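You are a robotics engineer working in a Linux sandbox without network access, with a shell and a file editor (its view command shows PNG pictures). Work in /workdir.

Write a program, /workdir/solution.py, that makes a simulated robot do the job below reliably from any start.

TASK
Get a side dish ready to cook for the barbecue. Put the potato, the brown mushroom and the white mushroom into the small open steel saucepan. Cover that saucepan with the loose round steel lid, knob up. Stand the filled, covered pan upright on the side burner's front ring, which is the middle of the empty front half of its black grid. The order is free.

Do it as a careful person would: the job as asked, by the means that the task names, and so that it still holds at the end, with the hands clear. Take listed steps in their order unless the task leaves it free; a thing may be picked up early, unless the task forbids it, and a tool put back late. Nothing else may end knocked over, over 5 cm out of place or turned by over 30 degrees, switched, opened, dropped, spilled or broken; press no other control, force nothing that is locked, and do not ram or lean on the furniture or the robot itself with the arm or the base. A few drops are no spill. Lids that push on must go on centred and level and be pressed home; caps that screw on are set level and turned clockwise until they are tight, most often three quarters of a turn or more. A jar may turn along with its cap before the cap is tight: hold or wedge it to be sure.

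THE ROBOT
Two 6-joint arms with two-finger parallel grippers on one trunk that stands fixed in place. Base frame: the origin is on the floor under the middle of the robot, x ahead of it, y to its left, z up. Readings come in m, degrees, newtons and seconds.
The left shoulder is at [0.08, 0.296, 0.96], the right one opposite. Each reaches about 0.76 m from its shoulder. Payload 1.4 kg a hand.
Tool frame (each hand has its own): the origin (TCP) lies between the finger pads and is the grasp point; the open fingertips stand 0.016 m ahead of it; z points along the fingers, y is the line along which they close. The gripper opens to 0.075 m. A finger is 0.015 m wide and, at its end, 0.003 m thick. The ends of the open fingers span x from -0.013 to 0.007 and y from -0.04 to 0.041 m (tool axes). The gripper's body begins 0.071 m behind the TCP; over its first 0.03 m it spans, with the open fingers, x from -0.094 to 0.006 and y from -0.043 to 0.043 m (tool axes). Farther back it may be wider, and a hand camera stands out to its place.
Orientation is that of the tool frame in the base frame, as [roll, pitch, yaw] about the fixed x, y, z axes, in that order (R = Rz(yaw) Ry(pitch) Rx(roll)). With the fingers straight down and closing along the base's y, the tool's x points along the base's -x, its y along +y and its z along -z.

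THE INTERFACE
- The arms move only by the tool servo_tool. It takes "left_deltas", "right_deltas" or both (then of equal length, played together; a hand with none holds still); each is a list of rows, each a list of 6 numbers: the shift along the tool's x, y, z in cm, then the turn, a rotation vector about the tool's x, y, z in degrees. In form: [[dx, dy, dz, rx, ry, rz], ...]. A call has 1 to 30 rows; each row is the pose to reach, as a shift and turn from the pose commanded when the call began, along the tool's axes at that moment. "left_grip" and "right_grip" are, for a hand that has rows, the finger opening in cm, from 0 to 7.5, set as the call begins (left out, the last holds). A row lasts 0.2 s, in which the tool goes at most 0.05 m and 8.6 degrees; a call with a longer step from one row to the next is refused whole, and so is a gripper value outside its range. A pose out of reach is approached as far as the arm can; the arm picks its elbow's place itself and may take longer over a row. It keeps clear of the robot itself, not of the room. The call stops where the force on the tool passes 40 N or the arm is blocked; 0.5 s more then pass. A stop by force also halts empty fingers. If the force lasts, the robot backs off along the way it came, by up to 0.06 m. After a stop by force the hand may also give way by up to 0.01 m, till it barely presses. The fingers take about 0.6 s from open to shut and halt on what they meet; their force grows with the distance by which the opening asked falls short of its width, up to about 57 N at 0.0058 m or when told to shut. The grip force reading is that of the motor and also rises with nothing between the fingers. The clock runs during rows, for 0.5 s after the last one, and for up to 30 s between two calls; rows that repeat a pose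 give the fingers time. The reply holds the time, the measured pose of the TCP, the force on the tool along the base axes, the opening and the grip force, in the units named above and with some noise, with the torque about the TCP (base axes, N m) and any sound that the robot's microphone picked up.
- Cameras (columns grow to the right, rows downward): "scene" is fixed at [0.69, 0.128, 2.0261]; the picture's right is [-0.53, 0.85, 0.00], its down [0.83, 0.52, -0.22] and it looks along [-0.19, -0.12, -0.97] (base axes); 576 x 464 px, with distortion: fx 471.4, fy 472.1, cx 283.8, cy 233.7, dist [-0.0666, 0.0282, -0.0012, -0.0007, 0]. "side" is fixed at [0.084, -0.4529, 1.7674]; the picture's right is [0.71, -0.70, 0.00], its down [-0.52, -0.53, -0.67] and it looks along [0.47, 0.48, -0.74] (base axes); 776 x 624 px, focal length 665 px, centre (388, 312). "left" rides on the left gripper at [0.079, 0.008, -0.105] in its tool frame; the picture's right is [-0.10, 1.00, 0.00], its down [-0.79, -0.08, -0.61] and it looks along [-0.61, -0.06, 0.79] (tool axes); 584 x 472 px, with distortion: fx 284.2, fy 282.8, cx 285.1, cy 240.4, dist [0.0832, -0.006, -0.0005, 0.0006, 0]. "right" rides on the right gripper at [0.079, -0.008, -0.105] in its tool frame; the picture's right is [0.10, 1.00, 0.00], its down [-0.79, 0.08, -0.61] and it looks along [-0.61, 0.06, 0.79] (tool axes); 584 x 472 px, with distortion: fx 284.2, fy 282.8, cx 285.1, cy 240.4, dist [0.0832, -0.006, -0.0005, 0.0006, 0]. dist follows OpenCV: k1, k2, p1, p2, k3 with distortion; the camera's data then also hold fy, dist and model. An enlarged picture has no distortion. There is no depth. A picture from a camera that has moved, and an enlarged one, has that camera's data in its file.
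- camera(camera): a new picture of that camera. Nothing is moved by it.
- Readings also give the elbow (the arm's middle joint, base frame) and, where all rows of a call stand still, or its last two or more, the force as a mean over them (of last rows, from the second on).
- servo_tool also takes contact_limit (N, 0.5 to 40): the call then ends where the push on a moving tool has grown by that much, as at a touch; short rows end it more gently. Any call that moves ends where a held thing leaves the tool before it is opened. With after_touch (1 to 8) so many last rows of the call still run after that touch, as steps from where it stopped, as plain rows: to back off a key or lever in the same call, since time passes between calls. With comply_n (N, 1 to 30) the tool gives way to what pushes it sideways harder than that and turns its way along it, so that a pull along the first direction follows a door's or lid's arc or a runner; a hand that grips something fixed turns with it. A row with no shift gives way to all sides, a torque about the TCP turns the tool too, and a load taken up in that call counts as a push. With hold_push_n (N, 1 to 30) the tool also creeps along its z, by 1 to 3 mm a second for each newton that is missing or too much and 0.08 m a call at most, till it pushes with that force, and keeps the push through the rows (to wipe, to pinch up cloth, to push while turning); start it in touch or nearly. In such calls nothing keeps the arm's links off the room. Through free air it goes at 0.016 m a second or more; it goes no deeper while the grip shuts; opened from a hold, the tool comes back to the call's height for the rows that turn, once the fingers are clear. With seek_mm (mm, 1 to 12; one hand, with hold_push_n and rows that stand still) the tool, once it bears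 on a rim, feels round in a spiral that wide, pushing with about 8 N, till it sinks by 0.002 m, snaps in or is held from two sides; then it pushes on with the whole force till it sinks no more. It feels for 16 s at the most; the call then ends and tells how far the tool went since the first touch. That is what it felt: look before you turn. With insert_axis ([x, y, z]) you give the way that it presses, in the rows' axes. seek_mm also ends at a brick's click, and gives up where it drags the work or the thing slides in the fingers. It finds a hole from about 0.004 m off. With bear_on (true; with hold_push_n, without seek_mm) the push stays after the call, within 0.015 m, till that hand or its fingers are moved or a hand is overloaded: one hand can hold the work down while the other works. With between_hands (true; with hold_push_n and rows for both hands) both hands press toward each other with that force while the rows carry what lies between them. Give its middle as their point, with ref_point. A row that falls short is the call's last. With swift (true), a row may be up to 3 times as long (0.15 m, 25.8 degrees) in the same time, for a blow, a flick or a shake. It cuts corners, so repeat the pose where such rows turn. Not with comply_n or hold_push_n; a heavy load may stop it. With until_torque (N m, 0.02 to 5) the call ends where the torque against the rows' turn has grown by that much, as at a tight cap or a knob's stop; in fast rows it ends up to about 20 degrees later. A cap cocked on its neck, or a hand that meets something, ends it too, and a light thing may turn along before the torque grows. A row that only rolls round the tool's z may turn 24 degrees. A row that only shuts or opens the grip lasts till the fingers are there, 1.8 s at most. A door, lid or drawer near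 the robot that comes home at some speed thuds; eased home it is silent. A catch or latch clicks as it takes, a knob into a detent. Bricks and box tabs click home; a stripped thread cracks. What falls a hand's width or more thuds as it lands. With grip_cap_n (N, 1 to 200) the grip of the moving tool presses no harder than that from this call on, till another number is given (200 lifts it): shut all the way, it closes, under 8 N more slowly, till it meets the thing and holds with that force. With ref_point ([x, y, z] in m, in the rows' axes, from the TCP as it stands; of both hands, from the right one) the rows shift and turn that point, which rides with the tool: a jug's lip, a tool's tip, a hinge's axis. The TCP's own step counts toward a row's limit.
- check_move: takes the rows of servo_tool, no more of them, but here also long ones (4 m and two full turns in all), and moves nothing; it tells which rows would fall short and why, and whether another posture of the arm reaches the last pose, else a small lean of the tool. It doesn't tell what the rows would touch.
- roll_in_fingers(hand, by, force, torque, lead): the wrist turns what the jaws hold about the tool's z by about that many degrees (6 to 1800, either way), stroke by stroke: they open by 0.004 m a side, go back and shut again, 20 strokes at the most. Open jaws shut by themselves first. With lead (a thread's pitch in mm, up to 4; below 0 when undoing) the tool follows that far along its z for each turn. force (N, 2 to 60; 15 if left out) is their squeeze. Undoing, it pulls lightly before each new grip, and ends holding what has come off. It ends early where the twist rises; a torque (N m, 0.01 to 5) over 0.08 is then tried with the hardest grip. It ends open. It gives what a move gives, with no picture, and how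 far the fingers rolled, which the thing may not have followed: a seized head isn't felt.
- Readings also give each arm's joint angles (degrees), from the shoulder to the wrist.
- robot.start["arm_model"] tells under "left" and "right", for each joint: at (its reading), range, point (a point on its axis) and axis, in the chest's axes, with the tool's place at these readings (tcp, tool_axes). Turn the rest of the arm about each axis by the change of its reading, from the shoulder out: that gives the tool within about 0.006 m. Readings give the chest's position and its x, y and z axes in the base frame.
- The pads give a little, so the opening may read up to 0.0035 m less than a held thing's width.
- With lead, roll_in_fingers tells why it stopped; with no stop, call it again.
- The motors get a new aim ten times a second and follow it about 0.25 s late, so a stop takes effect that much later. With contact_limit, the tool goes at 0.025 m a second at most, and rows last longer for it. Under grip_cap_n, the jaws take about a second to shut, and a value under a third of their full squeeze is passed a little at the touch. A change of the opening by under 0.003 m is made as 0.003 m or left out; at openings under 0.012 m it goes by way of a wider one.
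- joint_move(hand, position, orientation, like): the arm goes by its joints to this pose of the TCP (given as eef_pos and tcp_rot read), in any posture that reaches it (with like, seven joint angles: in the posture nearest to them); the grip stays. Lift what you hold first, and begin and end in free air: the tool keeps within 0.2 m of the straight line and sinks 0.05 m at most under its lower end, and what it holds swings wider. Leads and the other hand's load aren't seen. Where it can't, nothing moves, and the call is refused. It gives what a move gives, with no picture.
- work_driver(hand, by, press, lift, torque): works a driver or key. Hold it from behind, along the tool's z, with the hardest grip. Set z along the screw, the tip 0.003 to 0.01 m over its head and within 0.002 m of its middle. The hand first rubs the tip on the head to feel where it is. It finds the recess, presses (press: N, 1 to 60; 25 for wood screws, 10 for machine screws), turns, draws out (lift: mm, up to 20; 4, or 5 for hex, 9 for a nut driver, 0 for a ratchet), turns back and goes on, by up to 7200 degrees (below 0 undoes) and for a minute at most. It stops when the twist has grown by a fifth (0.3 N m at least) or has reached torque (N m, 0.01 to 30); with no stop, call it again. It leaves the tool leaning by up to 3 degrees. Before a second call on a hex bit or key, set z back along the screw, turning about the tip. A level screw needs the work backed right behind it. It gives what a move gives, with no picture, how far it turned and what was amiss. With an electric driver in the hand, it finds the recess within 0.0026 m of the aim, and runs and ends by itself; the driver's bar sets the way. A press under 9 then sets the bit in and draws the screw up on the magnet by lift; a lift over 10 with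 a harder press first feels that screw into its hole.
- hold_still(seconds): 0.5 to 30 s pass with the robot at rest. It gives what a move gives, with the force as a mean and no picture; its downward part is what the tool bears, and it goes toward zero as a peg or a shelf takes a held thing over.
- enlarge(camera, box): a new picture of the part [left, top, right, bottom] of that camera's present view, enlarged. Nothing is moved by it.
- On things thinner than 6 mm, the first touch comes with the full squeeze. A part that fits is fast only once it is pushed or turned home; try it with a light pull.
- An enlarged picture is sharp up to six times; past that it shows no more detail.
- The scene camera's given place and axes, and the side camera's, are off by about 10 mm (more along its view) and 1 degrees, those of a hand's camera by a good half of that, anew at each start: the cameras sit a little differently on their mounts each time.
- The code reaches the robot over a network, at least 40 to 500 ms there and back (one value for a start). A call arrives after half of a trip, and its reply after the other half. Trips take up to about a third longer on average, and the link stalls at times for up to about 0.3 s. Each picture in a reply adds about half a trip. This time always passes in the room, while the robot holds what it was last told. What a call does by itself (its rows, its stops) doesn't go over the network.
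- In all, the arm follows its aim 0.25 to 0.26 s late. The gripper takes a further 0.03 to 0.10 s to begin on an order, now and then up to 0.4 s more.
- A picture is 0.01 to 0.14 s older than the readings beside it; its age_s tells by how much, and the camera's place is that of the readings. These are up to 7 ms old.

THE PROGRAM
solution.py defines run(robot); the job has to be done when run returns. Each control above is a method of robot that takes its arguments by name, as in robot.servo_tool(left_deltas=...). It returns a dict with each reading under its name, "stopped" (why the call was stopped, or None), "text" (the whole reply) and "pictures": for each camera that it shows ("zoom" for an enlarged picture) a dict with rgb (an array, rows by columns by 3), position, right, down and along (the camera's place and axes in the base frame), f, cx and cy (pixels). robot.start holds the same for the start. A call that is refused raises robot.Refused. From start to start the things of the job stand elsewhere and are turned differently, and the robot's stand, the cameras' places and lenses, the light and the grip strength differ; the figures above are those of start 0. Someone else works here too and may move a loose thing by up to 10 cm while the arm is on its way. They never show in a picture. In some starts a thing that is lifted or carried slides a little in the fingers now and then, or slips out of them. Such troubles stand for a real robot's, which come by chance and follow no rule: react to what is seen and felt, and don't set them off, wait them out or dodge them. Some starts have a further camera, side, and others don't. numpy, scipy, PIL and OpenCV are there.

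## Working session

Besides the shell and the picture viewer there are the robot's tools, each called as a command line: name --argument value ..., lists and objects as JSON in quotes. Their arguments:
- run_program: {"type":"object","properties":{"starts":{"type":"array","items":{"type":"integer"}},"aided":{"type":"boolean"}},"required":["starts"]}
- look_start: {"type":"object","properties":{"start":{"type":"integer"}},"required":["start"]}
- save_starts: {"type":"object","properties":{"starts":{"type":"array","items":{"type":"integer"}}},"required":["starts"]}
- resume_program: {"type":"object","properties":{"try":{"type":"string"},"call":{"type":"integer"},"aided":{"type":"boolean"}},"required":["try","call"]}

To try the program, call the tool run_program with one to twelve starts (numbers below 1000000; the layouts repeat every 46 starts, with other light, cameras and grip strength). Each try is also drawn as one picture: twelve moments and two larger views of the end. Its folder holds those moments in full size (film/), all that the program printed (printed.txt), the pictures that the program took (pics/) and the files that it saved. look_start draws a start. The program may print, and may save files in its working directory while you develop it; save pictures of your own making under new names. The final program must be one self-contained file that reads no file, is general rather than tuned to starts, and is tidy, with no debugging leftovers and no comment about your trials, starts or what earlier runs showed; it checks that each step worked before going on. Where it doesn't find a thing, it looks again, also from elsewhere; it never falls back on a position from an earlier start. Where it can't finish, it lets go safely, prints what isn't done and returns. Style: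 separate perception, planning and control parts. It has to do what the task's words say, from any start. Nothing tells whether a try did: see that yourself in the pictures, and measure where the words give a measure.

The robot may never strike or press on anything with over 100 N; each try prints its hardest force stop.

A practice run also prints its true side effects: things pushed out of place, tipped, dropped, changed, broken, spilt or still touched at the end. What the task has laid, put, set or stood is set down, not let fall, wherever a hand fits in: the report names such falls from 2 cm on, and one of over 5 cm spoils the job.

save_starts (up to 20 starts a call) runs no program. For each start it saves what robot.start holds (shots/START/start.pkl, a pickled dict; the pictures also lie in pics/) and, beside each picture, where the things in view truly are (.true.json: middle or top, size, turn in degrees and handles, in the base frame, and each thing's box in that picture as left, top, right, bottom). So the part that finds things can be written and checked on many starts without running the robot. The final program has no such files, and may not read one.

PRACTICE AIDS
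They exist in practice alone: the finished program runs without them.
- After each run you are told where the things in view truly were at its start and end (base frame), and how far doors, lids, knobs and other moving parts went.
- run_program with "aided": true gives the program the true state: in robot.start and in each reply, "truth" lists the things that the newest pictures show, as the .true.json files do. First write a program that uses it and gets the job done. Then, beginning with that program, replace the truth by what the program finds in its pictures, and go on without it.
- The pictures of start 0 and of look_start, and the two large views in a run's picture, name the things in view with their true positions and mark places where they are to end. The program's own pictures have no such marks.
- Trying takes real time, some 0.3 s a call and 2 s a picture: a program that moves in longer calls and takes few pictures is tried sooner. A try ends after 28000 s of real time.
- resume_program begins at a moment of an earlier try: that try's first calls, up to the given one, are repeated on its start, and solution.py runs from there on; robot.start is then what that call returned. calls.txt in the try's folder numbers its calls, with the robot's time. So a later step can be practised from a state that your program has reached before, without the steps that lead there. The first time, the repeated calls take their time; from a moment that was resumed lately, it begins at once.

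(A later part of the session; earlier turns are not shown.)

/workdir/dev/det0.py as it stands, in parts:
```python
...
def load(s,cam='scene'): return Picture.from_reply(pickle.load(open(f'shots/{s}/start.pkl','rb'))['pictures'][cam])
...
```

```bash
cd /workdir; cat src/d_world.py; cat src/f_control.py
```

```text
# ----------------------------------------------------------------------------------------------
# Perception: where the things and the hands are
# ----------------------------------------------------------------------------------------------

def spread(across, height, tip, spin):
    """Standard deviations of a pose, given in millimetres and degrees."""
    return np.array([across * MM, across * MM, height * MM, tip * DEG, tip * DEG, spin * DEG])


class Belief:
    """The joint covariance of six error terms for each camera, arm and thing."""

    def __init__(self, names):
        self.slots = {name: 6 * k + np.arange(6) for k, name in enumerate(names)}
        self.covariance = np.eye(6 * len(names))

    def rows(self, names):
        return np.concatenate([self.slots[name] for name in names])

    def of(self, names):
        return self.covariance[np.ix_(self.rows(names), self.rows(names))]

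    def loosen(self, name, deviations):
        self.covariance[self.slots[name], self.slots[name]] += np.square(deviations)

    def reset(self, name, deviations):
        self.covariance[self.slots[name]] = self.covariance[:, self.slots[name]] = 0
        self.loosen(name, deviations)

    def absorb(self, names, fit):
        """Takes in a fit of some errors and returns what follows from it for all of them."""
        prior = self.of(names)
        gain = np.linalg.solve(prior, self.covariance[self.rows(names)]).T
        self.covariance -= gain @ (prior - fit.covariance) @ gain.T
        changes = gain @ fit.parameters
        return {name: changes[slot] for name, slot in self.slots.items()}


class World:
    """The best estimate of the things' poses, of the arms' joint errors and of the cameras' mounts."""
    JOINT_ERROR = np.array([0.8, 1.0, 1.2, 1.5, 1.5, 1.2]) * DEG
    JOINT_PLAY = np.array([0.35, 0.3, 0.35, 0.5, 0.5, 0.5]) * DEG
    WORK_AREA = (0.3, -0.8), (1.1, 0.7)
    LEAST_SEEN, LEAST_SUPPORT, FOUND_SUPPORT = 20, 0.35, 0.55

    def __init__(self, robot, arms):
        self.robot, self.arms, self.things = robot, arms, make_things()
        self.belief = Belief(["scene", *HANDS, *self.things])
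        self.belief.reset("scene", spread(10, 16, 0.8, 0.8))
        self.scene_error = np.zeros(6)
        self.scene = Picture.from_reply(robot.start["pictures"]["scene"])
        self.mounts, self.last_joints, self.riders = {}, {}, []
        for hand in HANDS:
            self.belief.reset(hand, self.JOINT_ERROR)

    def __getitem__(self, name):
        for arm in self.arms.values():
            if arm.load == name:
                return self.things[name].at(arm.pose @ arm.grip)
        return self.things[name]

    def knows(self, name):
        return self.things[name].pose is not None

    def put(self, thing, deviations):
        self.things[thing.name] = thing
        self.belief.reset(thing.name, deviations)

    def forget(self, name):
        self.things[name] = self.things[name].at(None)

    def standing(self, *without):
        """The things whose places are known and that no hand holds."""
        held = [arm.load for arm in self.arms.values()]
        return [thing for name, thing in self.things.items() if self.knows(name) and name not in (*held, *without)]

    def contents(self):
        return [thing for thing in self.standing() if isinstance(thing, Vegetable) and self["saucepan"].holds(thing)]

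    def pack(self):
        """Makes the pan one thing with what lies in it and on it, so that it can be carried or searched for."""
        pan = self.things["saucepan"]
        for thing in self.standing("saucepan", "side burner"):
            if pan.holds(thing):
                self.riders.append(thing.at(inverse(pan.pose) @ thing.pose))
                self.forget(thing.name)
        pan.lid = next((rider for rider in self.riders if rider.name == "lid"), None)

    def unpack(self):
        pan = self.things["saucepan"]
        for rider in self.riders:
            self.put(rider.at(pan.pose @ rider.pose), spread(4, 1, 1, 4))
        pan.lid, self.riders = None, []

    def calibrate_mount(self, hand, data):
        """Finds the camera's true place on the hand from the outline of the fingers; the best result is kept."""
        arm, picture = self.arms[hand], Picture.from_reply(data)
        nominal = inverse(arm.reading) @ picture.pose
        fitter = OutlineFit(picture, [Fingers(arm.opening)], lambda change: [inverse(nudged(nominal, change))],
                            np.diag(spread(5, 5, 0.5, 0.5) ** 2))
        along = np.r_[nominal[:3, 2], 0, 0, 0]
        fit = max((fitter.search(start=depth * MM * along) for depth in (-10, 0, 10)), key=lambda fit: fit.score)
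        if fit.support[0] > self.mounts.get(hand, (None, -1))[1]:
            self.mounts[hand] = nudged(nominal, fit.parameters), fit.support[0]

    def take(self, camera, around=None, half_width=0.17):
        """A new picture, enlarged round a point if one is given, with its camera's best known pose."""
        if around is None:
            picture = Picture.from_reply(self.robot.camera(camera=camera)["pictures"][camera])
        else:
            half = half_width * self.scene.focal[0] / norm(around - self.scene.pose[:3, 3])
            middle = np.clip(self.scene.project(around), half, self.scene.size - half)
            box = [int(edge) for edge in (*(middle - half), *(middle + half))]
            picture = Picture.from_reply(self.robot.enlarge(camera=camera, box=box)["pictures"]["zoom"])
        if camera == "scene":
            picture.pose = nudged(picture.pose, self.scene_error)
        else:
            picture.pose = self.arms[camera].pose @ self.mounts[camera][0]
        for hand, arm in self.arms.items():
            for part in Gripper.convex_parts(arm.opening):
                picture.hide(carry(arm.pose, part), 2 * MM if hand == camera else 6 * MM)
            if hand != camera:
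                centres, radii = Gripper.body_balls()
                balls = [*zip(carry(arm.pose, centres), radii), *zip(*arm_balls(hand, arm.joints + arm.offsets))]
                for centre, radius in balls:
                    picture.hide(centre[None], radius + 6 * MM)
        return picture

    def fit(self, picture, camera, names, tries):
        """The errors of a camera, of the arms and of things that best explain a picture; and their names."""
        holders = {arm.load: hand for hand, arm in self.arms.items() if arm.load in names}
        hands = [hand for hand in HANDS if hand == camera or hand in holders.values()]
        slots = ["scene"] * (camera == "scene") + hands + names

        def placing(errors):
            errors = dict(zip(slots, errors.reshape(-1, 6)))
            tools = {hand: forward(hand, self.arms[hand].joints + self.arms[hand].offsets + errors[hand])
                     for hand in hands}
            eye = inverse(nudged(picture.pose, errors[camera]) if camera == "scene"
                          else tools[camera] @ self.mounts[camera][0])
            return [eye @ (tools[holders[name]] @ nudged(self.arms[holders[name]].grip, errors[name])
                           if name in holders else nudged(self.things[name].pose, errors[name])) for name in names]

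        fitter = OutlineFit(picture, [self.things[name] for name in names], placing, self.belief.of(slots))
        return fitter.search(tries), slots

    def correct(self, picture, camera, tries=4):
        """Corrects the estimates by a picture; returns the things that it should show but does not."""
        for hand, arm in self.arms.items():
            travel = np.abs(arm.joints - self.last_joints.get(hand, 0)).max()
            self.last_joints[hand] = arm.joints
            self.belief.loosen(hand, self.JOINT_PLAY * np.clip(travel / (15 * DEG), 0.4 * (hand == camera), 1.3))
        names = [name for name in self.things if self.knows(name) and picture.shows(picture.outline(self[name])[0]).any()
                 and (camera == "scene" or name != "side burner")]
        missing = []
        while names:
            for name in names:
                self.belief.loosen(name, spread(0.5, 0, 0, 0.2))
            fit, slots = self.fit(picture, camera, names, tries)
            absent = [name for name, seen, support in zip(names, fit.seen, fit.support)
                      if seen >= self.LEAST_SEEN and support < self.LEAST_SUPPORT]
            if not absent:
                self.apply(self.belief.absorb(slots, fit))
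                break
            missing += absent
            names = [name for name in names if name not in absent]
        return missing

    def apply(self, changes):
        self.scene_error = self.scene_error + changes["scene"]
        for name, thing in self.things.items():
            if self.knows(name):
                self.things[name] = thing.at(nudged(thing.pose, changes[name]))
        for hand, arm in self.arms.items():
            arm.offsets = arm.offsets + changes[hand]
            if arm.load:
                arm.grip = nudged(arm.grip, changes[arm.load])

    def look(self, camera, around=None):
        return self.correct(self.take(camera, around), camera)

    def find(self, picture, names):
        """Searches a picture for things whose places are not known, and enters those that it finds."""
        view = picture.from_above(*self.WORK_AREA, 1.5 * MM)
        loose = spread(50, 0.5, 0.2, 5)
        if not self.knows("side burner"):
            for place in likely_places(view, self.things["side burner"], lambda place: True, 1):
                support, burner = fit_place(picture, at_front_end(view, fit_place(picture, place)[1]))
                if support > self.FOUND_SUPPORT:
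                    self.put(burner, loose)
        if not self.knows("side burner"):
            return
        burner, others = self["side burner"], self.standing("side burner")

        def allowed(place):
            return (burner.is_work_area(place.position) and place.has_tint(*picture.tint(carry(place.pose, place.hull / 2)))
                    and not any(place.overlaps(other) for other in others))

        options = []
        for name in names:
            if not self.knows(name):
                fits = [fit_place(picture, on_floor(picture, place, burner.floor_under(place.position)), others)
                        for place in likely_places(view, self.things[name], allowed, 3)]
                options.append([(0, None)] + [(support, place) for support, place in fits if support > self.FOUND_SUPPORT])
        for choice in sorted(itertools.product(*options), key=lambda choice: -sum(support for support, _ in choice)):
            places = [place for _, place in choice if place]
            if not any(one.overlaps(other) for one, other in itertools.permutations(places, 2)):
                for place in places:
                    self.put(place, loose)
                return


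# ----------------------------------------------------------------------------------------------
# Control: an arm that follows poses, allowing for its joint errors, friction and sag
# ----------------------------------------------------------------------------------------------

class Arm:
    """Joints are as read; with offsets added they are the true ones, and bias is what the command adds."""
    USUAL_OFFSETS = np.array([0, 1.0, -0.5, 1.0, 0, 0]) * DEG
    MOST_ROWS = 30

    def __init__(self, robot, hand):
        self.robot, self.hand = robot, hand
        self.offsets, self.bias = self.USUAL_OFFSETS, np.zeros(6)
        self.load = self.grip = None
        self.weight, self.weight_point = 0.0, np.zeros(3)
        self.note(robot.start)
        self.command = self.joints

    def note(self, reply):
        self.reading = shift(*reply[f"{self.hand}_eef_pos"])
        self.reading[:3, :3] = Rotation.from_euler("xyz", reply[f"{self.hand}_tcp_rot"], degrees=True).as_matrix()
        self.joints = solve_joints(self.hand, self.reading)[0]
        self.opening = reply[f"{self.hand}_gripper_width"]

    @property
    def pose(self):
        return forward(self.hand, self.joints + self.offsets)

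    def commands_for(self, poses):
        joints = solve_joints(self.hand, poses)[0] - self.offsets
        commands = joints - sag(self.hand, joints, self.weight_point, self.weight) + self.bias
        return np.clip(commands, JOINT_LOW + 1.5 * DEG, JOINT_HIGH - 1.5 * DEG)

    def send(self, commands, opening=None, **options):
        """One call that runs through joint commands."""
        relative = inverse(forward(self.hand, self.command)) @ forward(self.hand, commands)
        turns = Rotation.from_matrix(relative[:, :3, :3]).as_rotvec(degrees=True)
        options[f"{self.hand}_deltas"] = np.column_stack([100 * relative[:, :3, 3], turns]).tolist()
        if opening is not None:
            options[f"{self.hand}_grip"] = float(np.clip(100 * opening, 0, 7.5))
        reply = self.robot.servo_tool(**options)
        self.note(reply)
        if reply["stopped"] or "out of reach" in reply["text"]:
            self.command = self.joints
            raise Trouble(f"the {self.hand} arm was stopped")
        self.command = commands[-1]

    def follow(self, poses, speed=0.15, at_once=False):
        """Moves smoothly through true poses at up to that speed, or at once: in a single call."""
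        way = np.vstack([np.linspace(self.command, self.commands_for(poses[0]), 8), self.commands_for(poses[1:])])
        frames = forward(self.hand, way)
        steps = np.array([change_between(*pair) for pair in zip(frames, frames[1:])])
        rows = np.r_[0, np.cumsum(np.maximum(norm(steps[:, :3]), 0.25 * norm(steps[:, 3:])) / (0.2 * speed) + 1e-6)]
        calls = 1 if at_once else int(np.ceil(rows[-1] / 22))
        count = min(int(np.ceil(1.25 * rows[-1] / calls)) + 2, self.MOST_ROWS)
        paces = np.minimum(np.minimum(np.arange(count), np.arange(count)[::-1]) + 0.7, 0.2 * count + 1)
        for call in range(calls):
            stops = (call + np.cumsum(paces) / paces.sum()) / calls * rows[-1]
            self.send(resampled(way, np.interp(stops, rows, np.arange(len(way)))))

    def move(self, pose, speed=0.06):
        self.follow(between(self.pose, pose, np.linspace(0, 1, 12)), speed)

    def settle(self, pose, tolerance=2 * MM, tries=3):
        """Adds to the command until the hand rests at the pose."""
        for _ in range(tries):
            error = change_between(self.pose, pose)
            if max(norm(error[:3]), 0.1 * norm(error[3:])) < tolerance:
                break
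            missing = solve_joints(self.hand, pose)[0] - self.joints - self.offsets
            self.bias = self.bias + self.command + 0.8 * missing - self.commands_for(pose)
            self.send(np.linspace(self.command, self.commands_for(pose), 4)[1:])

    def set_fingers(self, opening, force=200.0):
        self.send(np.array([self.command] * 2), opening, grip_cap_n=force)

    def anchor(self):
        """Makes the robot's commanded pose equal to the one kept here."""
        pose = forward(self.hand, self.command)
        angles = Rotation.from_matrix(pose[:3, :3]).as_euler("xyz", degrees=True)
        self.note(self.robot.joint_move(hand=self.hand, position=pose[:3, 3].tolist(), orientation=angles.tolist()))
```

```bash
cd /workdir; cat src/e_planning.py
```

```text
# ----------------------------------------------------------------------------------------------
# Planning: grasps, placements and ways that the arms can reach and that touch nothing
# ----------------------------------------------------------------------------------------------

def minimise(cost, low, high, size=90, rounds=45, guess=None):
    """Differential evolution in a box; cost takes a stack of parameter rows."""
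    random = np.random.default_rng(0)
    pool = random.uniform(low, high, (8 * size, len(low)))
    if guess is not None:
        pool = guess + np.linspace(0, 1, len(pool))[:, None] * (pool - guess)
    costs = cost(pool)
    for _ in range(rounds):
        order = np.argsort(costs)[:size]
        pool, costs = pool[order], costs[order]
        leader, first, second = (pool[random.integers(n, size=size)] for n in (size // 5, size, size))
        trial = pool + random.uniform(0.3, 0.9, (size, 1)) * (leader - pool + first - second)
        trial = np.clip(np.where(random.random(pool.shape) < 0.9, trial, pool), low, high)
        trial_costs = cost(trial)
        pool = np.where((trial_costs < costs)[:, None], trial, pool)
        costs = np.minimum(trial_costs, costs)
    return pool[np.argmin(costs)], costs.min()


def strain(margin, wanted):
    """Nothing where a margin is as large as wanted, 1 where half of it is left, and steep from there."""
    missing = 2 * np.maximum(1 - margin / wanted, 0)
    return np.where(missing < 2, 0.5 * (missing ** 2 + missing ** 4), 18 * missing - 26)


def arm_strain(hand, poses, opening, obstacles, gaps):
    """The strain of reach and of clearance; gaps are those wanted for the fingers and for the rest of the arm."""
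    joints, room = solve_joints(hand, poses)
    fingers = Gripper.finger_points(opening)
    body, body_radii = Gripper.body_balls()
    arm, arm_radii = arm_balls(hand, joints)
    rest = clearance(np.concatenate([carry(poses, body), arm], axis=-2), obstacles, np.r_[body_radii, arm_radii])
    return strain(room, 8 * MM) + strain(clearance(carry(poses, fingers), obstacles), gaps[0]) + strain(rest, gaps[1])


def sag_strain(hand, poses, load, grips):
    """The robot takes an arm for blocked if it rests too far below its command."""
    joints = solve_joints(hand, poses)[0]
    commands = joints - sag(hand, joints, carry(grips, load.weight_point[None])[..., 0, :], load.weight)
    return strain(0.078 - norm(forward(hand, commands)[..., :3, 3] - poses[..., :3, 3]), 0.035)


def passage_cost(hand, inner, outer, opening, obstacles, gaps, load=None, grip=None):
    """The cost of the straight passage between a pose at a thing and one away from it, for stacks of both."""
    poses = between(inner, outer, (0, 0.25, 0.55, 1))
    cost = arm_strain(hand, poses, opening, obstacles, gaps)
    if load is not None:
        wanted = np.array([2, 4, 5, 10])[:, None] * MM
        cost += strain(clearance(carry(poses @ grip, load.hull), obstacles), wanted)
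    return 0.5 * cost.max(axis=0) + 0.5 * cost[0]


def pitched(hand, poses, angle):
    """The poses turned about their own origins so that the fingers point farther out from the arm's base."""
    ray = poses[..., :3, 3] - ARM_BASE[hand]
    facing = turn("z", np.arctan2(ray[..., 1], ray[..., 0]))
    result = facing @ turn("y", -angle) @ np.swapaxes(facing, -1, -2) @ poses
    result[..., :3, 3] = poses[..., :3, 3]
    return result


def drawn_back(hand, poses, back, up):
    ray = unit((poses[..., :3, 3] - ARM_BASE[hand]) * [1, 1, 0])
    return shift(-back * ray[..., 0], -back * ray[..., 1], up) @ poses


def lifted(hand, pose, back, up):
    """The pose drawn back and raised, with the fingers turned outward as far as the arm's reach asks for."""
    options = pitched(hand, np.array([drawn_back(hand, pose, back, up)] * 13), np.arange(13) * 2 * DEG)
    return options[np.argmax(np.minimum(solve_joints(hand, options)[1], 6 * MM))]


class Pick:
    """A family of grasps: the hand's turn, the place in the fingers and the side from which it comes."""
    STAND_OFF, GAPS = 0.06, (6 * MM, 12 * MM)
    low = np.array([-130 * DEG, 0, -118 * DEG, -7 * MM, -12 * MM, 0, -50 * DEG, 0])
    high = np.array([130 * DEG, 100 * DEG, 118 * DEG, 0, 8 * MM, 1, 30 * DEG, 25 * DEG])
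    steps = np.array([8 * DEG, 4 * DEG, 8 * DEG, MM, MM, 0.1, 5 * DEG, 3 * DEG])

    def __init__(self, world, hand, name):
        self.world, self.hand, self.name = world, hand, name
        self.opening = min(world[name].width + 0.022, Gripper.WIDE)

    def poses(self, rows):
        """The hand's poses at the grasp and at its stand-off."""
        thing = self.world[self.name]
        yaw, tilt, roll, across, ahead, along, side, pitch = rows.T
        centres = carry(thing.pose, thing.grip_points(along))
        grasps = shift(*centres.T) @ tool_turn(yaw, tilt, roll) @ shift(-across, 0, -ahead)
        stand_offs = grasps @ shift(self.STAND_OFF * np.sin(side), 0, -self.STAND_OFF * np.cos(side))
        return grasps, pitched(self.hand, stand_offs, pitch)

    def cost(self, rows):
        thing, (grasps, stand_offs) = self.world[self.name], self.poses(rows)
        _, _, _, across, ahead, _, side, pitch = rows.T
        manner = ((across + 4 * MM) / (6 * MM)) ** 2 + ((ahead + 3 * MM) / (12 * MM)) ** 2 + 0.3 * side ** 2 + pitch ** 2
        view = strain(carry(grasps, Gripper.CAMERA[None])[:, 0, 2] - COUNTER - 0.01, 0.025)
        return (manner + view + thing.grip_cost(inverse(thing.pose) @ grasps)
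                + passage_cost(self.hand, grasps, stand_offs, self.opening, self.world.standing(), self.GAPS))


class Place:
    """A family of placements. Subclasses give the thing's poses, their cost and the rise to the entry above them.

    The last two numbers of a row tell how far the entry is drawn back and turned outward.
    """
    base, GAPS, LOOSENING = "side burner", (6 * MM, 14 * MM), 14 * MM

    def __init__(self, world, hand, name):
        self.world, self.hand, self.name = world, hand, name
        self.opening = min(world[name].width + self.LOOSENING, Gripper.WIDE)

    def poses(self, rows, grips=None):
        """The hand's poses at the release and at the entry."""
        goals = self.goals(rows)
        releases = goals @ inverse(self.world.arms[self.hand].grip if grips is None else grips)
        entries = drawn_back(self.hand, releases, rows[:, -2], self.rise(goals))
        return releases, pitched(self.hand, entries, rows[:, -1])

    def rise(self, goals):
        return 0.04

    def exits(self, releases, entries):
        return releases @ shift(0, 0, -0.055)

    def goal_cost(self, goals):
        return 0.0

    def cost(self, rows, grips=None):
        grips = self.world.arms[self.hand].grip if grips is None else grips
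        thing, obstacles = self.world[self.name], self.world.standing(self.name)
        releases, entries = self.poses(rows, grips)
        manner = (rows[:, -2] / 0.1) ** 2 + rows[:, -1] ** 2
        leaving = arm_strain(self.hand, self.exits(releases, entries), self.opening, obstacles, self.GAPS)
        return (manner + self.goal_cost(self.goals(rows)) + sag_strain(self.hand, entries, thing, grips) + 0.3 * leaving
                + passage_cost(self.hand, releases, entries, self.opening, obstacles, self.GAPS, thing, grips))


class IntoPan(Place):
    """As deep in the pan as the hand can go."""
    base, GAPS, LOOSENING = "saucepan", (4 * MM, 8 * MM), 7 * MM
    low = np.array([-0.043, -0.043, 0, -2 * np.pi, -40 * DEG, -40 * DEG, 0, 0])
    high = np.array([0.043, 0.043, 0.06, 2 * np.pi, 40 * DEG, 40 * DEG, 0.06, 30 * DEG])
    steps = np.array([6 * MM, 6 * MM, 8 * MM, 15 * DEG, 15 * DEG, 15 * DEG, 10 * MM, 4 * DEG])

    def floor(self):
        """The pose of the thing when it stands in the middle of the empty pan."""
        return shift(*self.world["saucepan"].position + (Pan.FLOOR + self.world[self.name].rest_height) * UP)

    def goals(self, rows):
        x, y, height, yaw, roll, pitch = rows[:, :6].T
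        return self.floor() @ shift(x, y, height) @ turn("z", yaw) @ turn("y", pitch) @ turn("x", roll)

    def rise(self, goals):
        return self.floor()[2, 3] + Pan.HEIGHT + 0.014 - goals[:, 2, 3]

    def exits(self, releases, entries):
        return entries


class PotatoIntoPan(IntoPan):
    """To one side, so that the mushrooms find room beside it."""

    def goal_cost(self, goals):
        middle = inverse(goals) @ self.floor()
        crowding = np.maximum(0.018 - np.abs(middle[:, 1, 3]), 0) / 0.009
        return ((goals[:, 2, 3] - self.floor()[2, 3]) / 0.010) ** 2 + (lean(goals) / (30 * DEG)) ** 2 + crowding ** 2


class MushroomIntoPan(IntoPan):
    """By the wall, where it comes to lie low and, if it is the first, leaves a low place for the second."""
    BALL, ROUND = 0.023, Pan.BORE - 0.026

    def __init__(self, world, hand, name):
        super().__init__(world, hand, name)
        contents = [thing for thing in world.contents() if thing.name != name]
        spots = world["saucepan"].position + self.ROUND * spokes(72, -np.pi, np.pi)
        heights = np.arange(Pan.FLOOR + self.BALL, 0.13, 0.002)
        columns = spots[:, None, None] + heights[:, None, None] * UP
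        rests = np.max(np.where(clearance(columns, contents) < self.BALL, heights, heights[0]), axis=1)
        apart = norm(spots[:, None] - spots) > 2.15 * self.BALL
        highest = np.maximum(rests, np.where(apart, rests, np.inf).min(axis=1)) if len(contents) < 2 else rests
        self.rests = rests + world["saucepan"].position[2]
        self.spot_costs = strain(Pan.HEIGHT - self.BALL - highest + 0.004, 0.025) + (rests - heights[0]) / 0.04

    def goal_cost(self, goals):
        offsets = (goals - self.floor())[:, :2, 3]
        spots = (np.arctan2(offsets[:, 1], offsets[:, 0]) + np.pi) / (2 * np.pi) * 72 - 0.5
        rest, spot_cost = (np.interp(spots, np.arange(72), table, period=72) for table in (self.rests, self.spot_costs))
        return (spot_cost + ((norm(offsets) - self.ROUND) / 0.007) ** 2 + ((goals[:, 2, 3] - rest) / 0.009) ** 2
                + (lean(goals) / (50 * DEG)) ** 2)


class OnSpot(Place):
    """Level, just above a spot, and turned in any way."""
    low, high = np.array([-2 * np.pi, 0, 0]), np.array([2 * np.pi, 0.03, 0])
    steps = np.array([10 * DEG, 10 * MM, DEG])

    def goals(self, rows):
        return shift(*self.spot() + 3 * MM * UP) @ turn("z", rows[:, 0])


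class OnPan(OnSpot):
    base = "saucepan"
    high = np.array([2 * np.pi, 0.04, 8 * DEG])

    def spot(self):
        return self.world["saucepan"].position + Pan.HEIGHT * UP


class OnRing(OnSpot):
    def spot(self):
        return self.world["side burner"].ring


class OnCounter(Place):
    """On a free part of the counter where the hand can take the thing again with ease."""
    low, high = np.array([0.35, -0.7, -2 * np.pi, 0, 0]), np.array([0.9, 0.4, 2 * np.pi, 0.04, 10 * DEG])
    steps = np.array([5 * MM, 5 * MM, 10 * DEG, 10 * MM, 3 * DEG])

    def goals(self, rows):
        return shift(rows[:, 0], rows[:, 1], COUNTER + self.world[self.name].rest_height + 3 * MM) @ turn("z", rows[:, 2])

    def goal_cost(self, goals):
        thing, spots = self.world[self.name], goals[:, :3, 3]
        rays = (spots - ARM_BASE[self.hand]) * [1, 1, 0]
        askew = np.sum(unit(rays) * goals[:, :3, 1], axis=1) * isinstance(thing, Potato)
        room = clearance(carry(goals, thing.hull), self.world.standing(self.name, "side burner"))
        return (((norm(rays) - 0.54) / 0.06) ** 2 + (askew / 0.4) ** 2 + (norm(spots - thing.position) / 0.25) ** 2
                + strain(room, 0.04) + strain(self.world["side burner"].from_edge(spots) - thing.extent, 0.03))


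def plan_transfer(pick, place):
    """The best grasp together with its placement: the cost and the rows of both."""
    split = len(pick.low)

    def cost(rows):
        grips = inverse(pick.poses(rows[:, :split])[0]) @ pick.world[pick.name].pose
        return pick.cost(rows[:, :split]) + place.cost(rows[:, split:], grips)

    best, least = minimise(cost, np.r_[pick.low, place.low], np.r_[pick.high, place.high], rounds=100)
    return least, best[:split], best[split:]


def replan(family, row):
    """The cost and the row of the best member of a family near a given one, by what is known now."""
    low, high = np.maximum(family.low, row - family.steps), np.minimum(family.high, row + family.steps)
    best, least = minimise(lambda rows: family.cost(rows) + 0.1 * np.sum(((rows - row) / family.steps) ** 2, axis=1),
                           low, high, size=30, rounds=20, guess=row)
    return least, best


def plan_way(hand, start, end, opening, obstacles, load=None, grip=None):
    """Poses from start to end: a straight line in the joints, bowed so as to keep clear of things."""
    first, last = solve_joints(hand, np.array([start, end]))[0]

    def ways(rows, count):
        part = np.linspace(0, 1, count)[:, None, None]
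        bows = np.sin(np.pi * part) * rows[:, :6] + 0.5 * np.sin(2 * np.pi * part) * rows[:, 6:]
        return first + part * (last - first) + bows

    def cost(rows):
        joints = ways(rows, 16)[1:-1]
        poses = forward(hand, joints)
        total = arm_strain(hand, poses, opening, obstacles, (16 * MM, 22 * MM))
        total += strain(joints[..., 2] - JOINT_LOW[2], 10 * DEG)
        if load is not None:
            total += strain(clearance(carry(poses @ grip, load.hull), obstacles), 18 * MM)
            total += load.stays_level * (lean(poses @ grip) / (6 * DEG)) ** 2
        return total.max(axis=0) + total.mean(axis=0) + np.sum(rows ** 2, axis=1)

    best = np.zeros(12)
    least = cost(best[None])[0]
    if least > 0.2:
        reach = np.tile([15, 25, 30, 30, 20, 25], 2) * DEG
        best, least = minimise(cost, -reach, reach, size=40, rounds=35, guess=best)
    return least, forward(hand, ways(best[None], 40)[:, 0])
```

```bash
cd /workdir; cat src/g_job.py; echo ------; cat dev/wrap.py; echo -----; cat dev/util.py; echo -----; cat dev/det2.py; echo ----; cat dev/pl3.py; echo ----; cat solution.py; echo; cat dev/build.py; cat dev/montage.py
```

```text
# ----------------------------------------------------------------------------------------------
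# The job
# ----------------------------------------------------------------------------------------------

SQUEEZE = {"potato": 25.0, "brown mushroom": 6.0, "white mushroom": 6.0, "lid": 200.0, "saucepan": 200.0}


class Job:
    def __init__(self, robot):
        self.arms = {hand: Arm(robot, hand) for hand in HANDS}
        self.world = World(robot, self.arms)

    def park_pose(self, hand):
        side = 1 if hand == "left" else -1
        return forward(hand, np.array([12 * side, -25, 85, 70, 0, 0]) * DEG)

    def wake(self, hand):
        """Brings a hand up from below the counter's edge and calibrates its camera."""
        arm = self.arms[hand]
        if arm.pose[2, 3] < 0.97:
            arm.move(drawn_back(hand, arm.pose, 0.02, 0.985 - arm.pose[2, 3]), 0.12)
        arm.follow(plan_way(hand, arm.pose, self.park_pose(hand), Gripper.WIDE, [])[1])
        arm.anchor()

    def travel(self, hand, pose, speed=0.15):
        arm = self.arms[hand]
        load = self.world.things.get(arm.load)
        cost, way = plan_way(hand, arm.pose, pose, round(arm.opening, 2), self.world.obstacles(), load, arm.grip)
        print("way", round(cost, 1))
        arm.follow(way, speed)

    def park(self, hand):
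        self.arms[hand].bias = np.zeros(6)
        self.travel(hand, self.park_pose(hand))

    def look(self, hand):
        return self.world.look(hand, [name for name, thing in self.world.things.items() if thing.pose is not None])

    def grasp(self, hand, pick, grasp, stand_off):
        arm, world, name = self.arms[hand], self.world, pick.thing.name
        relative = inverse(pick.thing.pose) @ between(stand_off, grasp, (0, 0.55, 1))
        arm.set_fingers(pick.opening)
        self.travel(hand, stand_off)
        self.look(hand)
        for k in (0, 1):
            arm.move(world[name].pose @ relative[k])
            arm.settle(world[name].pose @ relative[k])
            self.look(hand)
        arm.move(world[name].pose @ relative[2], 0.04)
        arm.settle(world[name].pose @ relative[2])
        self.look(hand)
        arm.set_fingers(0, pick.thing.squeeze)
        arm.grip = inverse(arm.pose) @ world[name].pose
        arm.load = name
        world.belief.reset(name, spread(3, 3, 6, 6))

    def lift(self, hand, height):
        arm = self.arms[hand]
        target = raised(arm.pose, height)
        options = [pitched(hand, target, angle * DEG) for angle in (0, 4, 8, 12, 16)]
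        target = next((pose for pose in options if solve_joints(hand, pose)[1] > 5 * MM), options[-1])
        arm.move(target)
        return target

    def place(self, hand, place, base):
        arm, world, name = self.arms[hand], self.world, self.arms[hand].load
        cost, release, entry = plan_placement(place, arm.grip)
        print("placement", round(cost, 1))
        relative = inverse(world[base].pose) @ between(entry, release, (0, 0.55, 1)) @ arm.grip
        self.travel(hand, entry, 0.1)
        self.look(hand)
        for k in (0, 1, 2):
            target = world[base].pose @ relative[k] @ inverse(arm.grip)
            arm.move(target, 0.04)
            arm.settle(target)
            self.look(hand)
        pose = world[name].pose
        arm.set_fingers(place.opening)
        arm.load = None
        world.put(name, pose, spread(5, 5, 5, 5))
        arm.bias = np.zeros(6)
        arm.move(arm.pose @ inverse(release) @ entry)
------
"""Logging wrapper for development runs."""
import sys,pickle,traceback,time; sys.path.insert(0,'/workdir/dev')
import sol
from util import *
class Spy:
    def __init__(s,robot): s.r=robot; s.start=robot.start; s.Refused=robot.Refused; s.log=[('start',{},robot.start)]; s.truth=robot.start.get('truth'); s.last=dict(robot.start)
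    def __getattr__(s,name):
        def call(**k):
            o=getattr(s.r,name)(**k); s.log.append((name,k,o)); s.last.update(o)
            if o.get('truth'): s.truth=o['truth']
            if o.get('stopped'): print('STOP',len(s.log)-1,o['stopped'][:90])
            if name=='servo_tool' and 'out of reach' in o['text']: print('REACH',len(s.log)-1,o['text'][o['text'].find('out of reach')-20:][:150])
            for key in o:
                if 'sound' in key or 'heard' in key: print('SOUND',len(s.log)-1,key,o[key])
            return o
        return call
SPY=[None]; FITS=[]
_look=sol.World.look; _search=sol.OutlineFit.search
def search(self,*a,**k):
    r=_search(self,*a,**k); FITS.append((self,r)); del FITS[:-1]; return r
sol.OutlineFit.search=search
def overlay(f,r):
    im=dots(f.picture,f.linearise(f.mean)[0],.8,(0,0,255)) if len(f.linearise(f.mean)[0]) else f.picture.rgb[...,::-1].copy()
    return dots(f.picture,f.linearise(r.parameters)[0],im=im)
def look(self,hand,names,*a,**k):
    arm=self.arms[hand]; before={n:inverse(arm.pose)@self[n].pose for n in names}; grip=arm.grip
    keep={}
    def s2(f,*a,**k):
        r=_search(f,*a,**k); keep['im']=overlay(f,r); keep['r']=r; return r
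    sol.OutlineFit.search=s2
    try: out=_look(self,hand,names,*a,**k)
    finally: sol.OutlineFit.search=search
    n=len(SPY[0].log)-1; cv2.imwrite('look_%03d.jpg'%n,keep['im'][::-1,::-1]); r=keep['r']
    near=min([m for m in names if m!=arm.load and m!='side burner'] or names,key=lambda m:norm(before[m][:3,3]))
    print('look',n,' '.join('%s%d/%d'%(m[0] if m!='side burner' else 'G',s*100,c) for m,s,c in zip(names,r.support,r.seen) if c>5),'d',near[0],(((inverse(arm.pose)@self[near].pose)[:3,3]-before[near][:3,3])/MM).round().astype(int),
          ('held %s'%(change_between(grip,arm.grip)/U6).round().astype(int)) if arm.load else '')
    return out
sol.World.look=look
def guarded(robot,body):
    SPY[0]=spy=Spy(robot); t0=time.process_time()
    try: body(spy)
    except Exception: traceback.print_exc(file=sys.stdout)
    finally:
        print('cpu',round(time.process_time()-t0),'clock',spy.last['clock'],'calls',len(spy.log)); pickle.dump(spy.log,open('log.pkl','wb'))
def snap(spy,name,cam,point,half=.16):
    pic=Picture.from_reply(spy.start['pictures'][cam]); u=pic.project(np.array([point]))[0]; h=half*pic.focal[0]/norm(point-pic.pose[:3,3])
    box=[int(max(0,u[0]-h)),int(max(0,u[1]-h)),int(min(pic.size[0],u[0]+h)),int(min(pic.size[1],u[1]+h))]
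    cv2.imwrite('snap_%03d_%s.jpg'%(len(spy.log),name),spy.enlarge(camera=cam,box=box)['pictures']['zoom']['rgb'][...,::-1])
def tell(spy,*names):
    for t in spy.truth:
        if any(t['name']==n for n in names): print('  truth',t['name'],t['centre'],'yaw',t['yaw'],'tilt',t['tilt'],t['foot_top_z'])
def weigh(arm,tag,amp=3):
    """mean joint lead at rest after moving all joints one way and then the other"""
    c=arm.command.copy(); d=np.array([1,1,1,2,2,2])*amp*DEG*.5; out=[]
    for sgn in (1,-1):
        arm.send(np.linspace(arm.command,c+sgn*d*[1,-1,-1,-1,1,1]*.7,5)[1:]); arm.send(np.vstack([np.linspace(arm.command,c,7)[1:],c,c])); out.append(arm.joints-arm.command)
    m=np.mean(out,0); u=sag(arm.hand,arm.joints,arm.weight_point,1.)
    print('weigh',tag,'q',(arm.joints/DEG).round(),'mean',m/DEG,'fric',np.abs(out[0]-out[1])/2/DEG,'unit',u/DEG)
-----
import sys,pickle; sys.path.insert(0,'/workdir/dev')
from sol import *
from montage import montage
np.set_printoptions(precision=2,suppress=True,linewidth=170)
U6=np.r_[[MM]*3,[DEG]*3]
def rd(d,h):
    T=shift(*d[h+'_eef_pos']); T[:3,:3]=Rotation.from_euler('xyz',d[h+'_tcp_rot'],degrees=True).as_matrix(); return T
def true_things(T):
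    W=make_things(); out={}; ms=[t for t in T if t['name']=='mushroom']
    for t in T:
        n=t['name']
        if n=='potato': out[n]=W[n].resting(*t['centre'][:2],t['yaw']*DEG)
        if n=='small saucepan lid': out['lid']=W['lid'].resting(*t['centre'][:2])
        if n=='small saucepan':
            y=t['yaw']*DEG; out['saucepan']=W['saucepan'].resting(t['centre'][0]-.093*np.cos(y),t['centre'][1]-.093*np.sin(y),y)
        if n=='front ring':
            y=(t['yaw']+90)*DEG; c=t['top']-turn('z',y)[:3,:3]@[-.1747,-.010,0]; out['side burner']=W['side burner'].resting(*c[:2],y)
    ms.sort(key=lambda t:t['centre'][0])
    for t,n in zip(ms,['brown mushroom','white mushroom']): out[n]=W[n].resting(*t['centre'][:2])
    return out
def dots(pic,px,gamma=1.0,col=(0,255,0),im=None):
    if im is None: im=(255*(pic.rgb[...,::-1]/255.)**gamma).astype(np.uint8).copy()
    for u in px:
        if np.abs(u).max()<3000: cv2.circle(im,(int(round(u[0])),int(round(u[1]))),1,col,-1)
    return im
-----
from pl0 import *
class Fake:
    def __init__(s,n): s.start=pickle.load(open(f'shots/{n}/start.pkl','rb'))
    def camera(s,camera): return s.start
if __name__=='__main__':
  for s in range(int(sys.argv[1]),int(sys.argv[2])):
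    T=layout(s); r=Fake(s); t0=time.time(); arms={h:Arm(r,h) for h in HANDS}; W=World(r,arms)
    pic=W.take('scene'); W.find(pic,list(W.things)); t1=time.time(); miss=W.correct(pic,'scene',0)
    e={n:(W[n].position-T[n].position)/MM for n in T if W.knows(n)}; m=np.mean(list(e.values()),0)
    print(s,miss,[n for n in T if not W.knows(n)],m.round(),' '.join('%s %d,%d'%(n[:3],*(v-m)[:2].round()) for n,v in e.items()),'yaw',[round((wrap(2*(heading(W[n].pose)-heading(T[n].pose)))/2)/DEG,1) for n in('side burner','saucepan','potato') if W.knows(n)],round(t1-t0,1),round(time.time()-t1,1))
----
from det2 import *
def true_world(s):
    r=Fake(s); arms={h:Arm(r,h) for h in HANDS}; W=World(r,arms)
    for t in layout(s).values(): W.put(t,spread(1,1,1,1))
    return W
def plan(W,h,n,P):
    pick,place=Pick(W,h,n),P(W,h,n); k,a,b=plan_transfer(pick,place); return k,pick.cost(a[None])[0],a,b,pick,place
if __name__=='__main__':
  for s in map(int,sys.argv[1:]):
    W=true_world(s); t0=time.time(); out=[]; pan=W['saucepan']
    k,kp,a,b,pick,place=plan(W,'right','potato',PotatoIntoPan); g=place.goals(b[None])[0]
    out.append('pot %.0f(%.0f) drop %.0f aside %.0f'%(k,kp,b[2]/MM,-(inverse(g)@place.floor())[1,3]/MM)); W.put(W['potato'].resting(*g[:2,3],heading(g),COUNTER+.003),spread(1,1,1,1))
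    for n in ('brown mushroom','white mushroom'):
        R=[plan(W,h,n,MushroomIntoPan) for h in HANDS]; k,kp,a,b,pick,place=min(R,key=lambda r:r[0]); g=place.goals(b[None])[0]
        rest=place.rests[int((np.arctan2(b[1],b[0])+np.pi)/2/np.pi*72)%72]
        out.append('%s L%.0f R%.0f drop %.0f top %.0f r %.0f'%(n[0],R[0][0],R[1][0],(g[2,3]-rest)/MM,(rest+.023-COUNTER)/MM,norm(b[:2])/MM)); W.put(W[n].at(shift(*g[:2,3],rest)),spread(1,1,1,1))
    k,kp,a,b,pick,place=plan(W,'right','lid',OnPan); out.append('lid r%.2f %.0f(%.0f)'%(norm(W['lid'].position[:2]-ARM_BASE['right'][:2]),k,kp))
    W.put(W['lid'].at(shift(*pan.position+.086*UP)),spread(1,1,1,1)); W.pack()
    k,kp,a,b,pick,place=plan(W,'left','saucepan',OnRing); out.append('pan %.0f(%.0f)'%(k,kp))
    print(s,' | '.join(out),round(time.time()-t0),flush=True)
----
import sys; sys.path.insert(0,'/workdir/dev')
from wrap import *
def body(r):
    L0=pickle.load(open('/workdir/runs/008_start0/log.pkl','rb'))
    r.start=r.hold_still(seconds=.5); job=Job(r); W=job.world
    h='right'; arm=job.arms[h]; arm.command=np.array([-12,-25,85,70,0,0])*DEG; arm.anchor(); arm.set_fingers(.075)
    keep=arm.reading; arm.reading=rd(L0[0][2],h); print('mount',W.calibrate_mount(h,Picture(L0[0][2]['pictures'][h]))); arm.reading=keep
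    for n,t in true_things(L0[0][2]['truth']).items():
        if n not in('potato','lid'): W.put(n,t.pose,spread(2,.5,.2,1))
    pan=W['saucepan']; mount=W.mounts[h][0]
    cv2.imwrite('top.png',r.enlarge(camera='scene',box=[200,110,350,300])['pictures']['zoom']['rgb'][...,::-1])
    obs=W.obstacles(); eye=carry(pan.pose,np.array([[.12,.24,.10]]))[0]; aim=carry(pan.pose,np.array([[.10,0,.08]]))[0]
    def poses(P): return shift(*eye)@tool_turn(P[:,0],P[:,1],P[:,2])@shift(*-mount[:3,3])
    def cost(P):
        T=poses(P); c=carry(inverse(T@mount),aim[None])[:,0]; u=c[:,:2]/np.maximum(c[:,2:],1e-3)
        return arm_strain(h,T,.075,obs,.015,.02).sum(-1)+(u[:,0]/.3)**2+((u[:,1]+.35)/.15)**2
    P,k=minimise(cost,np.array([-2,0,-2.1]),np.array([2.5,1.9,2.1])); print(k,P/DEG)
    T=poses(P[None])[0]; job.travel(h,T); arm.settle(T); job.look(h)
    pickle.dump((arm.pose@mount,pan.pose,W['saucepan'].pose),open('cam.pkl','wb'))
    r.enlarge(camera=h,box=[0,0,584,300])
    r.enlarge(camera=h,box=[0,0,300,300]); r.enlarge(camera=h,box=[280,0,584,300])
def run(robot): guarded(robot,body)

import glob
open('/workdir/dev/sol.py','w').write(''.join(open(f).read() for f in sorted(glob.glob('/workdir/src/*.py'))))
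import sys,cv2,numpy as np
def montage(files,out,cols,scale=1.0):
    ims=[cv2.imread(f) if isinstance(f,str) else f for f in files]
    ims=[cv2.resize(i,None,fx=scale,fy=scale,interpolation=cv2.INTER_AREA if scale<1 else cv2.INTER_CUBIC) for i in ims]
    h=max(i.shape[0] for i in ims); w=max(i.shape[1] for i in ims)
    rows=(len(ims)+cols-1)//cols
    M=np.zeros((rows*h,cols*w,3),np.uint8)
    for k,i in enumerate(ims):
        M[k//cols*h:k//cols*h+i.shape[0],k%cols*w:k%cols*w+i.shape[1]]=i
        if isinstance(files[k],str): cv2.putText(M,files[k][-34:],(k%cols*w+3,k//cols*h+14),0,0.45,(0,255,255),1)
    cv2.imwrite(out,M)
if __name__=='__main__':
    montage(sys.argv[4:],sys.argv[1],int(sys.argv[2]),float(sys.argv[3]))
```

```bash
cd /workdir; cat dev/pl0.py | head -60
```

```text
from util import *
import json,time
def layout(s):
    T=[]
    for c in ['scene','side']:
        t=json.load(open(f'shots/{s}/pics/000_{c}.true.json'))['things']
        if len(t)>len(T): T=t
    return true_things(T)
def grasp(c,P): return shift(*c)@tool_turn(P[:,0],P[:,1],P[:,2])@shift(-P[:,3],0,-P[:,4])
LOW=np.array([-2,0,-2.1,-8*MM,-10*MM]);HIGH=np.array([2,1.5,2.1,0,9*MM])
def report(h,G,op,obs):
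    q,room=solve_joints(h,G); b,r=Gripper.body_balls()
    return 'room %.0f fing %.0f body %.0f bank %.0f'%(room/MM,clearance(carry(G,Gripper.finger_points(op)),obs)/MM,clearance(carry(G,b),obs,r)/MM,np.arcsin(G[2,1])/DEG)
if __name__=='__main__':
  for s in range(36):
    W=layout(s); t0=time.time(); out=[]
    for name,op in (('potato',.075),('lid',.05)):
        th=W[name]; c=th.position+(UP*.034 if name=='lid' else 0); obs=[t for t in W.values() if name=='potato' or t.name!='potato']
        def cost(P):
            G=grasp(c,P); return arm_strain('right',G,op,obs).sum(-1)+(np.arcsin(G[:,2,1])/(30*DEG))**2+((P[:,4]+.002)/.015)**2
        P,k=minimise(cost,LOW,HIGH); G=grasp(c,P[None])[0]
        out.append('%s r%.2f %5.1f %s %s'%(name[0],norm(c[:2]-ARM_BASE['right'][:2]),k,(P[:3]/DEG).round(),report('right',G,op,obs)))
    print(s,' | '.join(out),round(time.time()-t0,1))
```

View /workdir/start0/pics/000_scene.png

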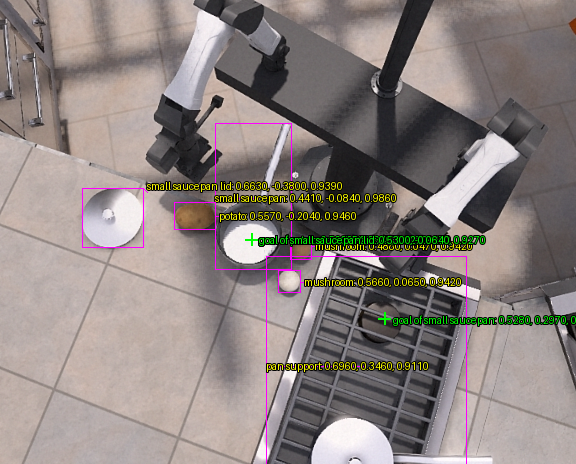

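```bash
cd /workdir; python3 - <<'E'
import pickle,numpy as np
L=pickle.load(open('runs/011_start0/log.pkl','rb'))
for n,k,o in L:
    if n in('enlarge',):
        z=o['pictures']['zoom']; print(k,{a:(b if a!='rgb' else b.shape) for a,b in z.items()})
S=pickle.load(open('shots/0/start.pkl','rb'))
print({a:(b if a!='rgb' else b.shape) for a,b in S['pictures']['scene'].items()})
print([k for k in L[-1][2]])
print([ (n,o['text'][:400]) for n,k,o in L if n=='servo_tool'][-1])
E
cat dev/trace.py; cat runs/010_start0/calls.txt | head -30
```

```text
{'camera': 'scene', 'box': [200, 110, 350, 300]} {'position': array([0.69  , 0.128 , 2.0261]), 'right': array([-0.5285,  0.8489,  0.    ]), 'down': array([ 0.8277,  0.5153, -0.2222]), 'along': array([-0.1886, -0.1174, -0.975 ]), 'f': 1139.6, 'cx': 309.2, 'cy': 300.1, 'age_s': 0.041, 'rgb': (461, 576, 3)}
{'camera': 'right', 'box': [0, 0, 584, 300]} {'position': array([ 0.4663, -0.3181,  1.0208]), 'right': array([-0.9074, -0.0916, -0.4102]), 'down': array([-0.3692, -0.2931,  0.8819]), 'along': array([-0.201 ,  0.9517,  0.2321]), 'f': 305.2, 'cx': 286.2, 'cy': 247.7, 'age_s': 0.026, 'rgb': (475, 584, 3)}
{'camera': 'right', 'box': [0, 0, 300, 300]} {'position': array([ 0.4663, -0.3181,  1.0208]), 'right': array([-0.9074, -0.0916, -0.4102]), 'down': array([-0.3691, -0.2931,  0.8819]), 'along': array([-0.201 ,  0.9517,  0.2321]), 'f': 467.0, 'cx': 466.2, 'cy': 376.8, 'age_s': 0.05, 'rgb': (475, 584, 3)}
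{'camera': 'right', 'box': [280, 0, 584, 300]} {'position': array([ 0.4663, -0.3181,  1.0208]), 'right': array([-0.9074, -0.0916, -0.4102]), 'down': array([-0.3691, -0.2931,  0.8819]), 'along': array([-0.201 ,  0.9517,  0.2321]), 'f': 466.7, 'cx': 117.8, 'cy': 376.7, 'age_s': 0.029, 'rgb': (475, 584, 3)}
{'position': array([0.69  , 0.128 , 2.0261]), 'right': array([-0.5285,  0.8489,  0.    ]), 'down': array([ 0.8277,  0.5153, -0.2222]), 'along': array([-0.1886, -0.1174, -0.975 ]), 'f': 471.4, 'cx': 283.8, 'cy': 233.7, 'fy': 472.1, 'dist': array([-0.0666,  0.0282, -0.0012, -0.0007,  0.    ]), 'model': 'radial', 'age_s': 0.022, 'rgb': (464, 576, 3)}
['stopped', 'text', '1.64 times; it has an f, cx and cy of its own', 'truth', 'pictures']
('servo_tool', 'clock: 163.5\nleft_eef_pos: [0.2999, 0.3507, 1.1887]\nleft_tcp_rot: [-179.9, 51.4, -167.9]\nleft_ft_force: [0.4, 0.1, 0.2]\nleft_wrist_torque: [0.0, 0.01, 0.0]\nleft_gripper_width: 0.075\nleft_grip_force: 0.0\nleft_joint angles: [-12.0, -26.0, 0.0, 85.6, 69.1, 90.0, 0.1]\nleft_elbow: [-0.034, 0.2801, 1.197]\nright_eef_pos: [0.4403, -0.1937, 1.0512]\nright_tcp_rot: [-137.5, 61.1, -47.8]\nright_ft_force: [1.0,')
from util import *
L=pickle.load(open(sys.argv[1]+'/log.pkl','rb')); a,b=int(sys.argv[2]),int(sys.argv[3])
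cmd={h:rd(L[0][2],h) for h in HANDS}
for i,(n,k,o) in enumerate(L):
    for h in HANDS:
        if n=='joint_move' and k['hand']==h: cmd[h]=rd({h+'_eef_pos':k['position'],h+'_tcp_rot':k['orientation']},h)
        if n=='servo_tool' and h+'_deltas' in k:
            r=np.array(k[h+'_deltas'][-1]); D=shift(*r[:3]/100); D[:3,:3]=Rotation.from_rotvec(r[3:],degrees=True).as_matrix(); cmd[h]=cmd[h]@D
            if a<=i<=b: print(i,h[0],o['clock'],len(k[h+'_deltas']),'pos',(rd(o,h)[:3,3]/MM).round(),'err',(change_between(cmd[h],rd(o,h))/U6).round(1),'dq',((solve_joints(h,rd(o,h))[0]-solve_joints(h,cmd[h])[0])/DEG).round(1),'F',o[h+'_ft_force'],o[h+'_wrist_torque'],o[h+'_gripper_width'],(o['stopped'] or '')[:40])
            if o['stopped']: cmd[h]=rd(o,h)
1 2.6 s servo_tool
2 6.1 s servo_tool
3 6.9 s joint_move
4 9.3 s servo_tool
5 12.8 s servo_tool
6 13.6 s joint_move
7 21.1 s servo_tool
8 26.7 s servo_tool
9 26.8 s camera
10 29.1 s servo_tool
11 30.2 s servo_tool
12 31.2 s servo_tool
13 31.3 s camera
14 33.8 s servo_tool
15 34.7 s servo_tool
16 34.8 s camera
17 37.2 s servo_tool
18 38.2 s servo_tool
19 38.3 s camera
20 40.3 s servo_tool
21 42.1 s servo_tool
22 43.7 s servo_tool
23 43.8 s enlarge
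24 43.9 s camera
25 51.4 s servo_tool
26 55.3 s servo_tool
27 55.4 s camera
28 57.8 s servo_tool
29 58.9 s servo_tool
30 59.9 s servo_tool
```

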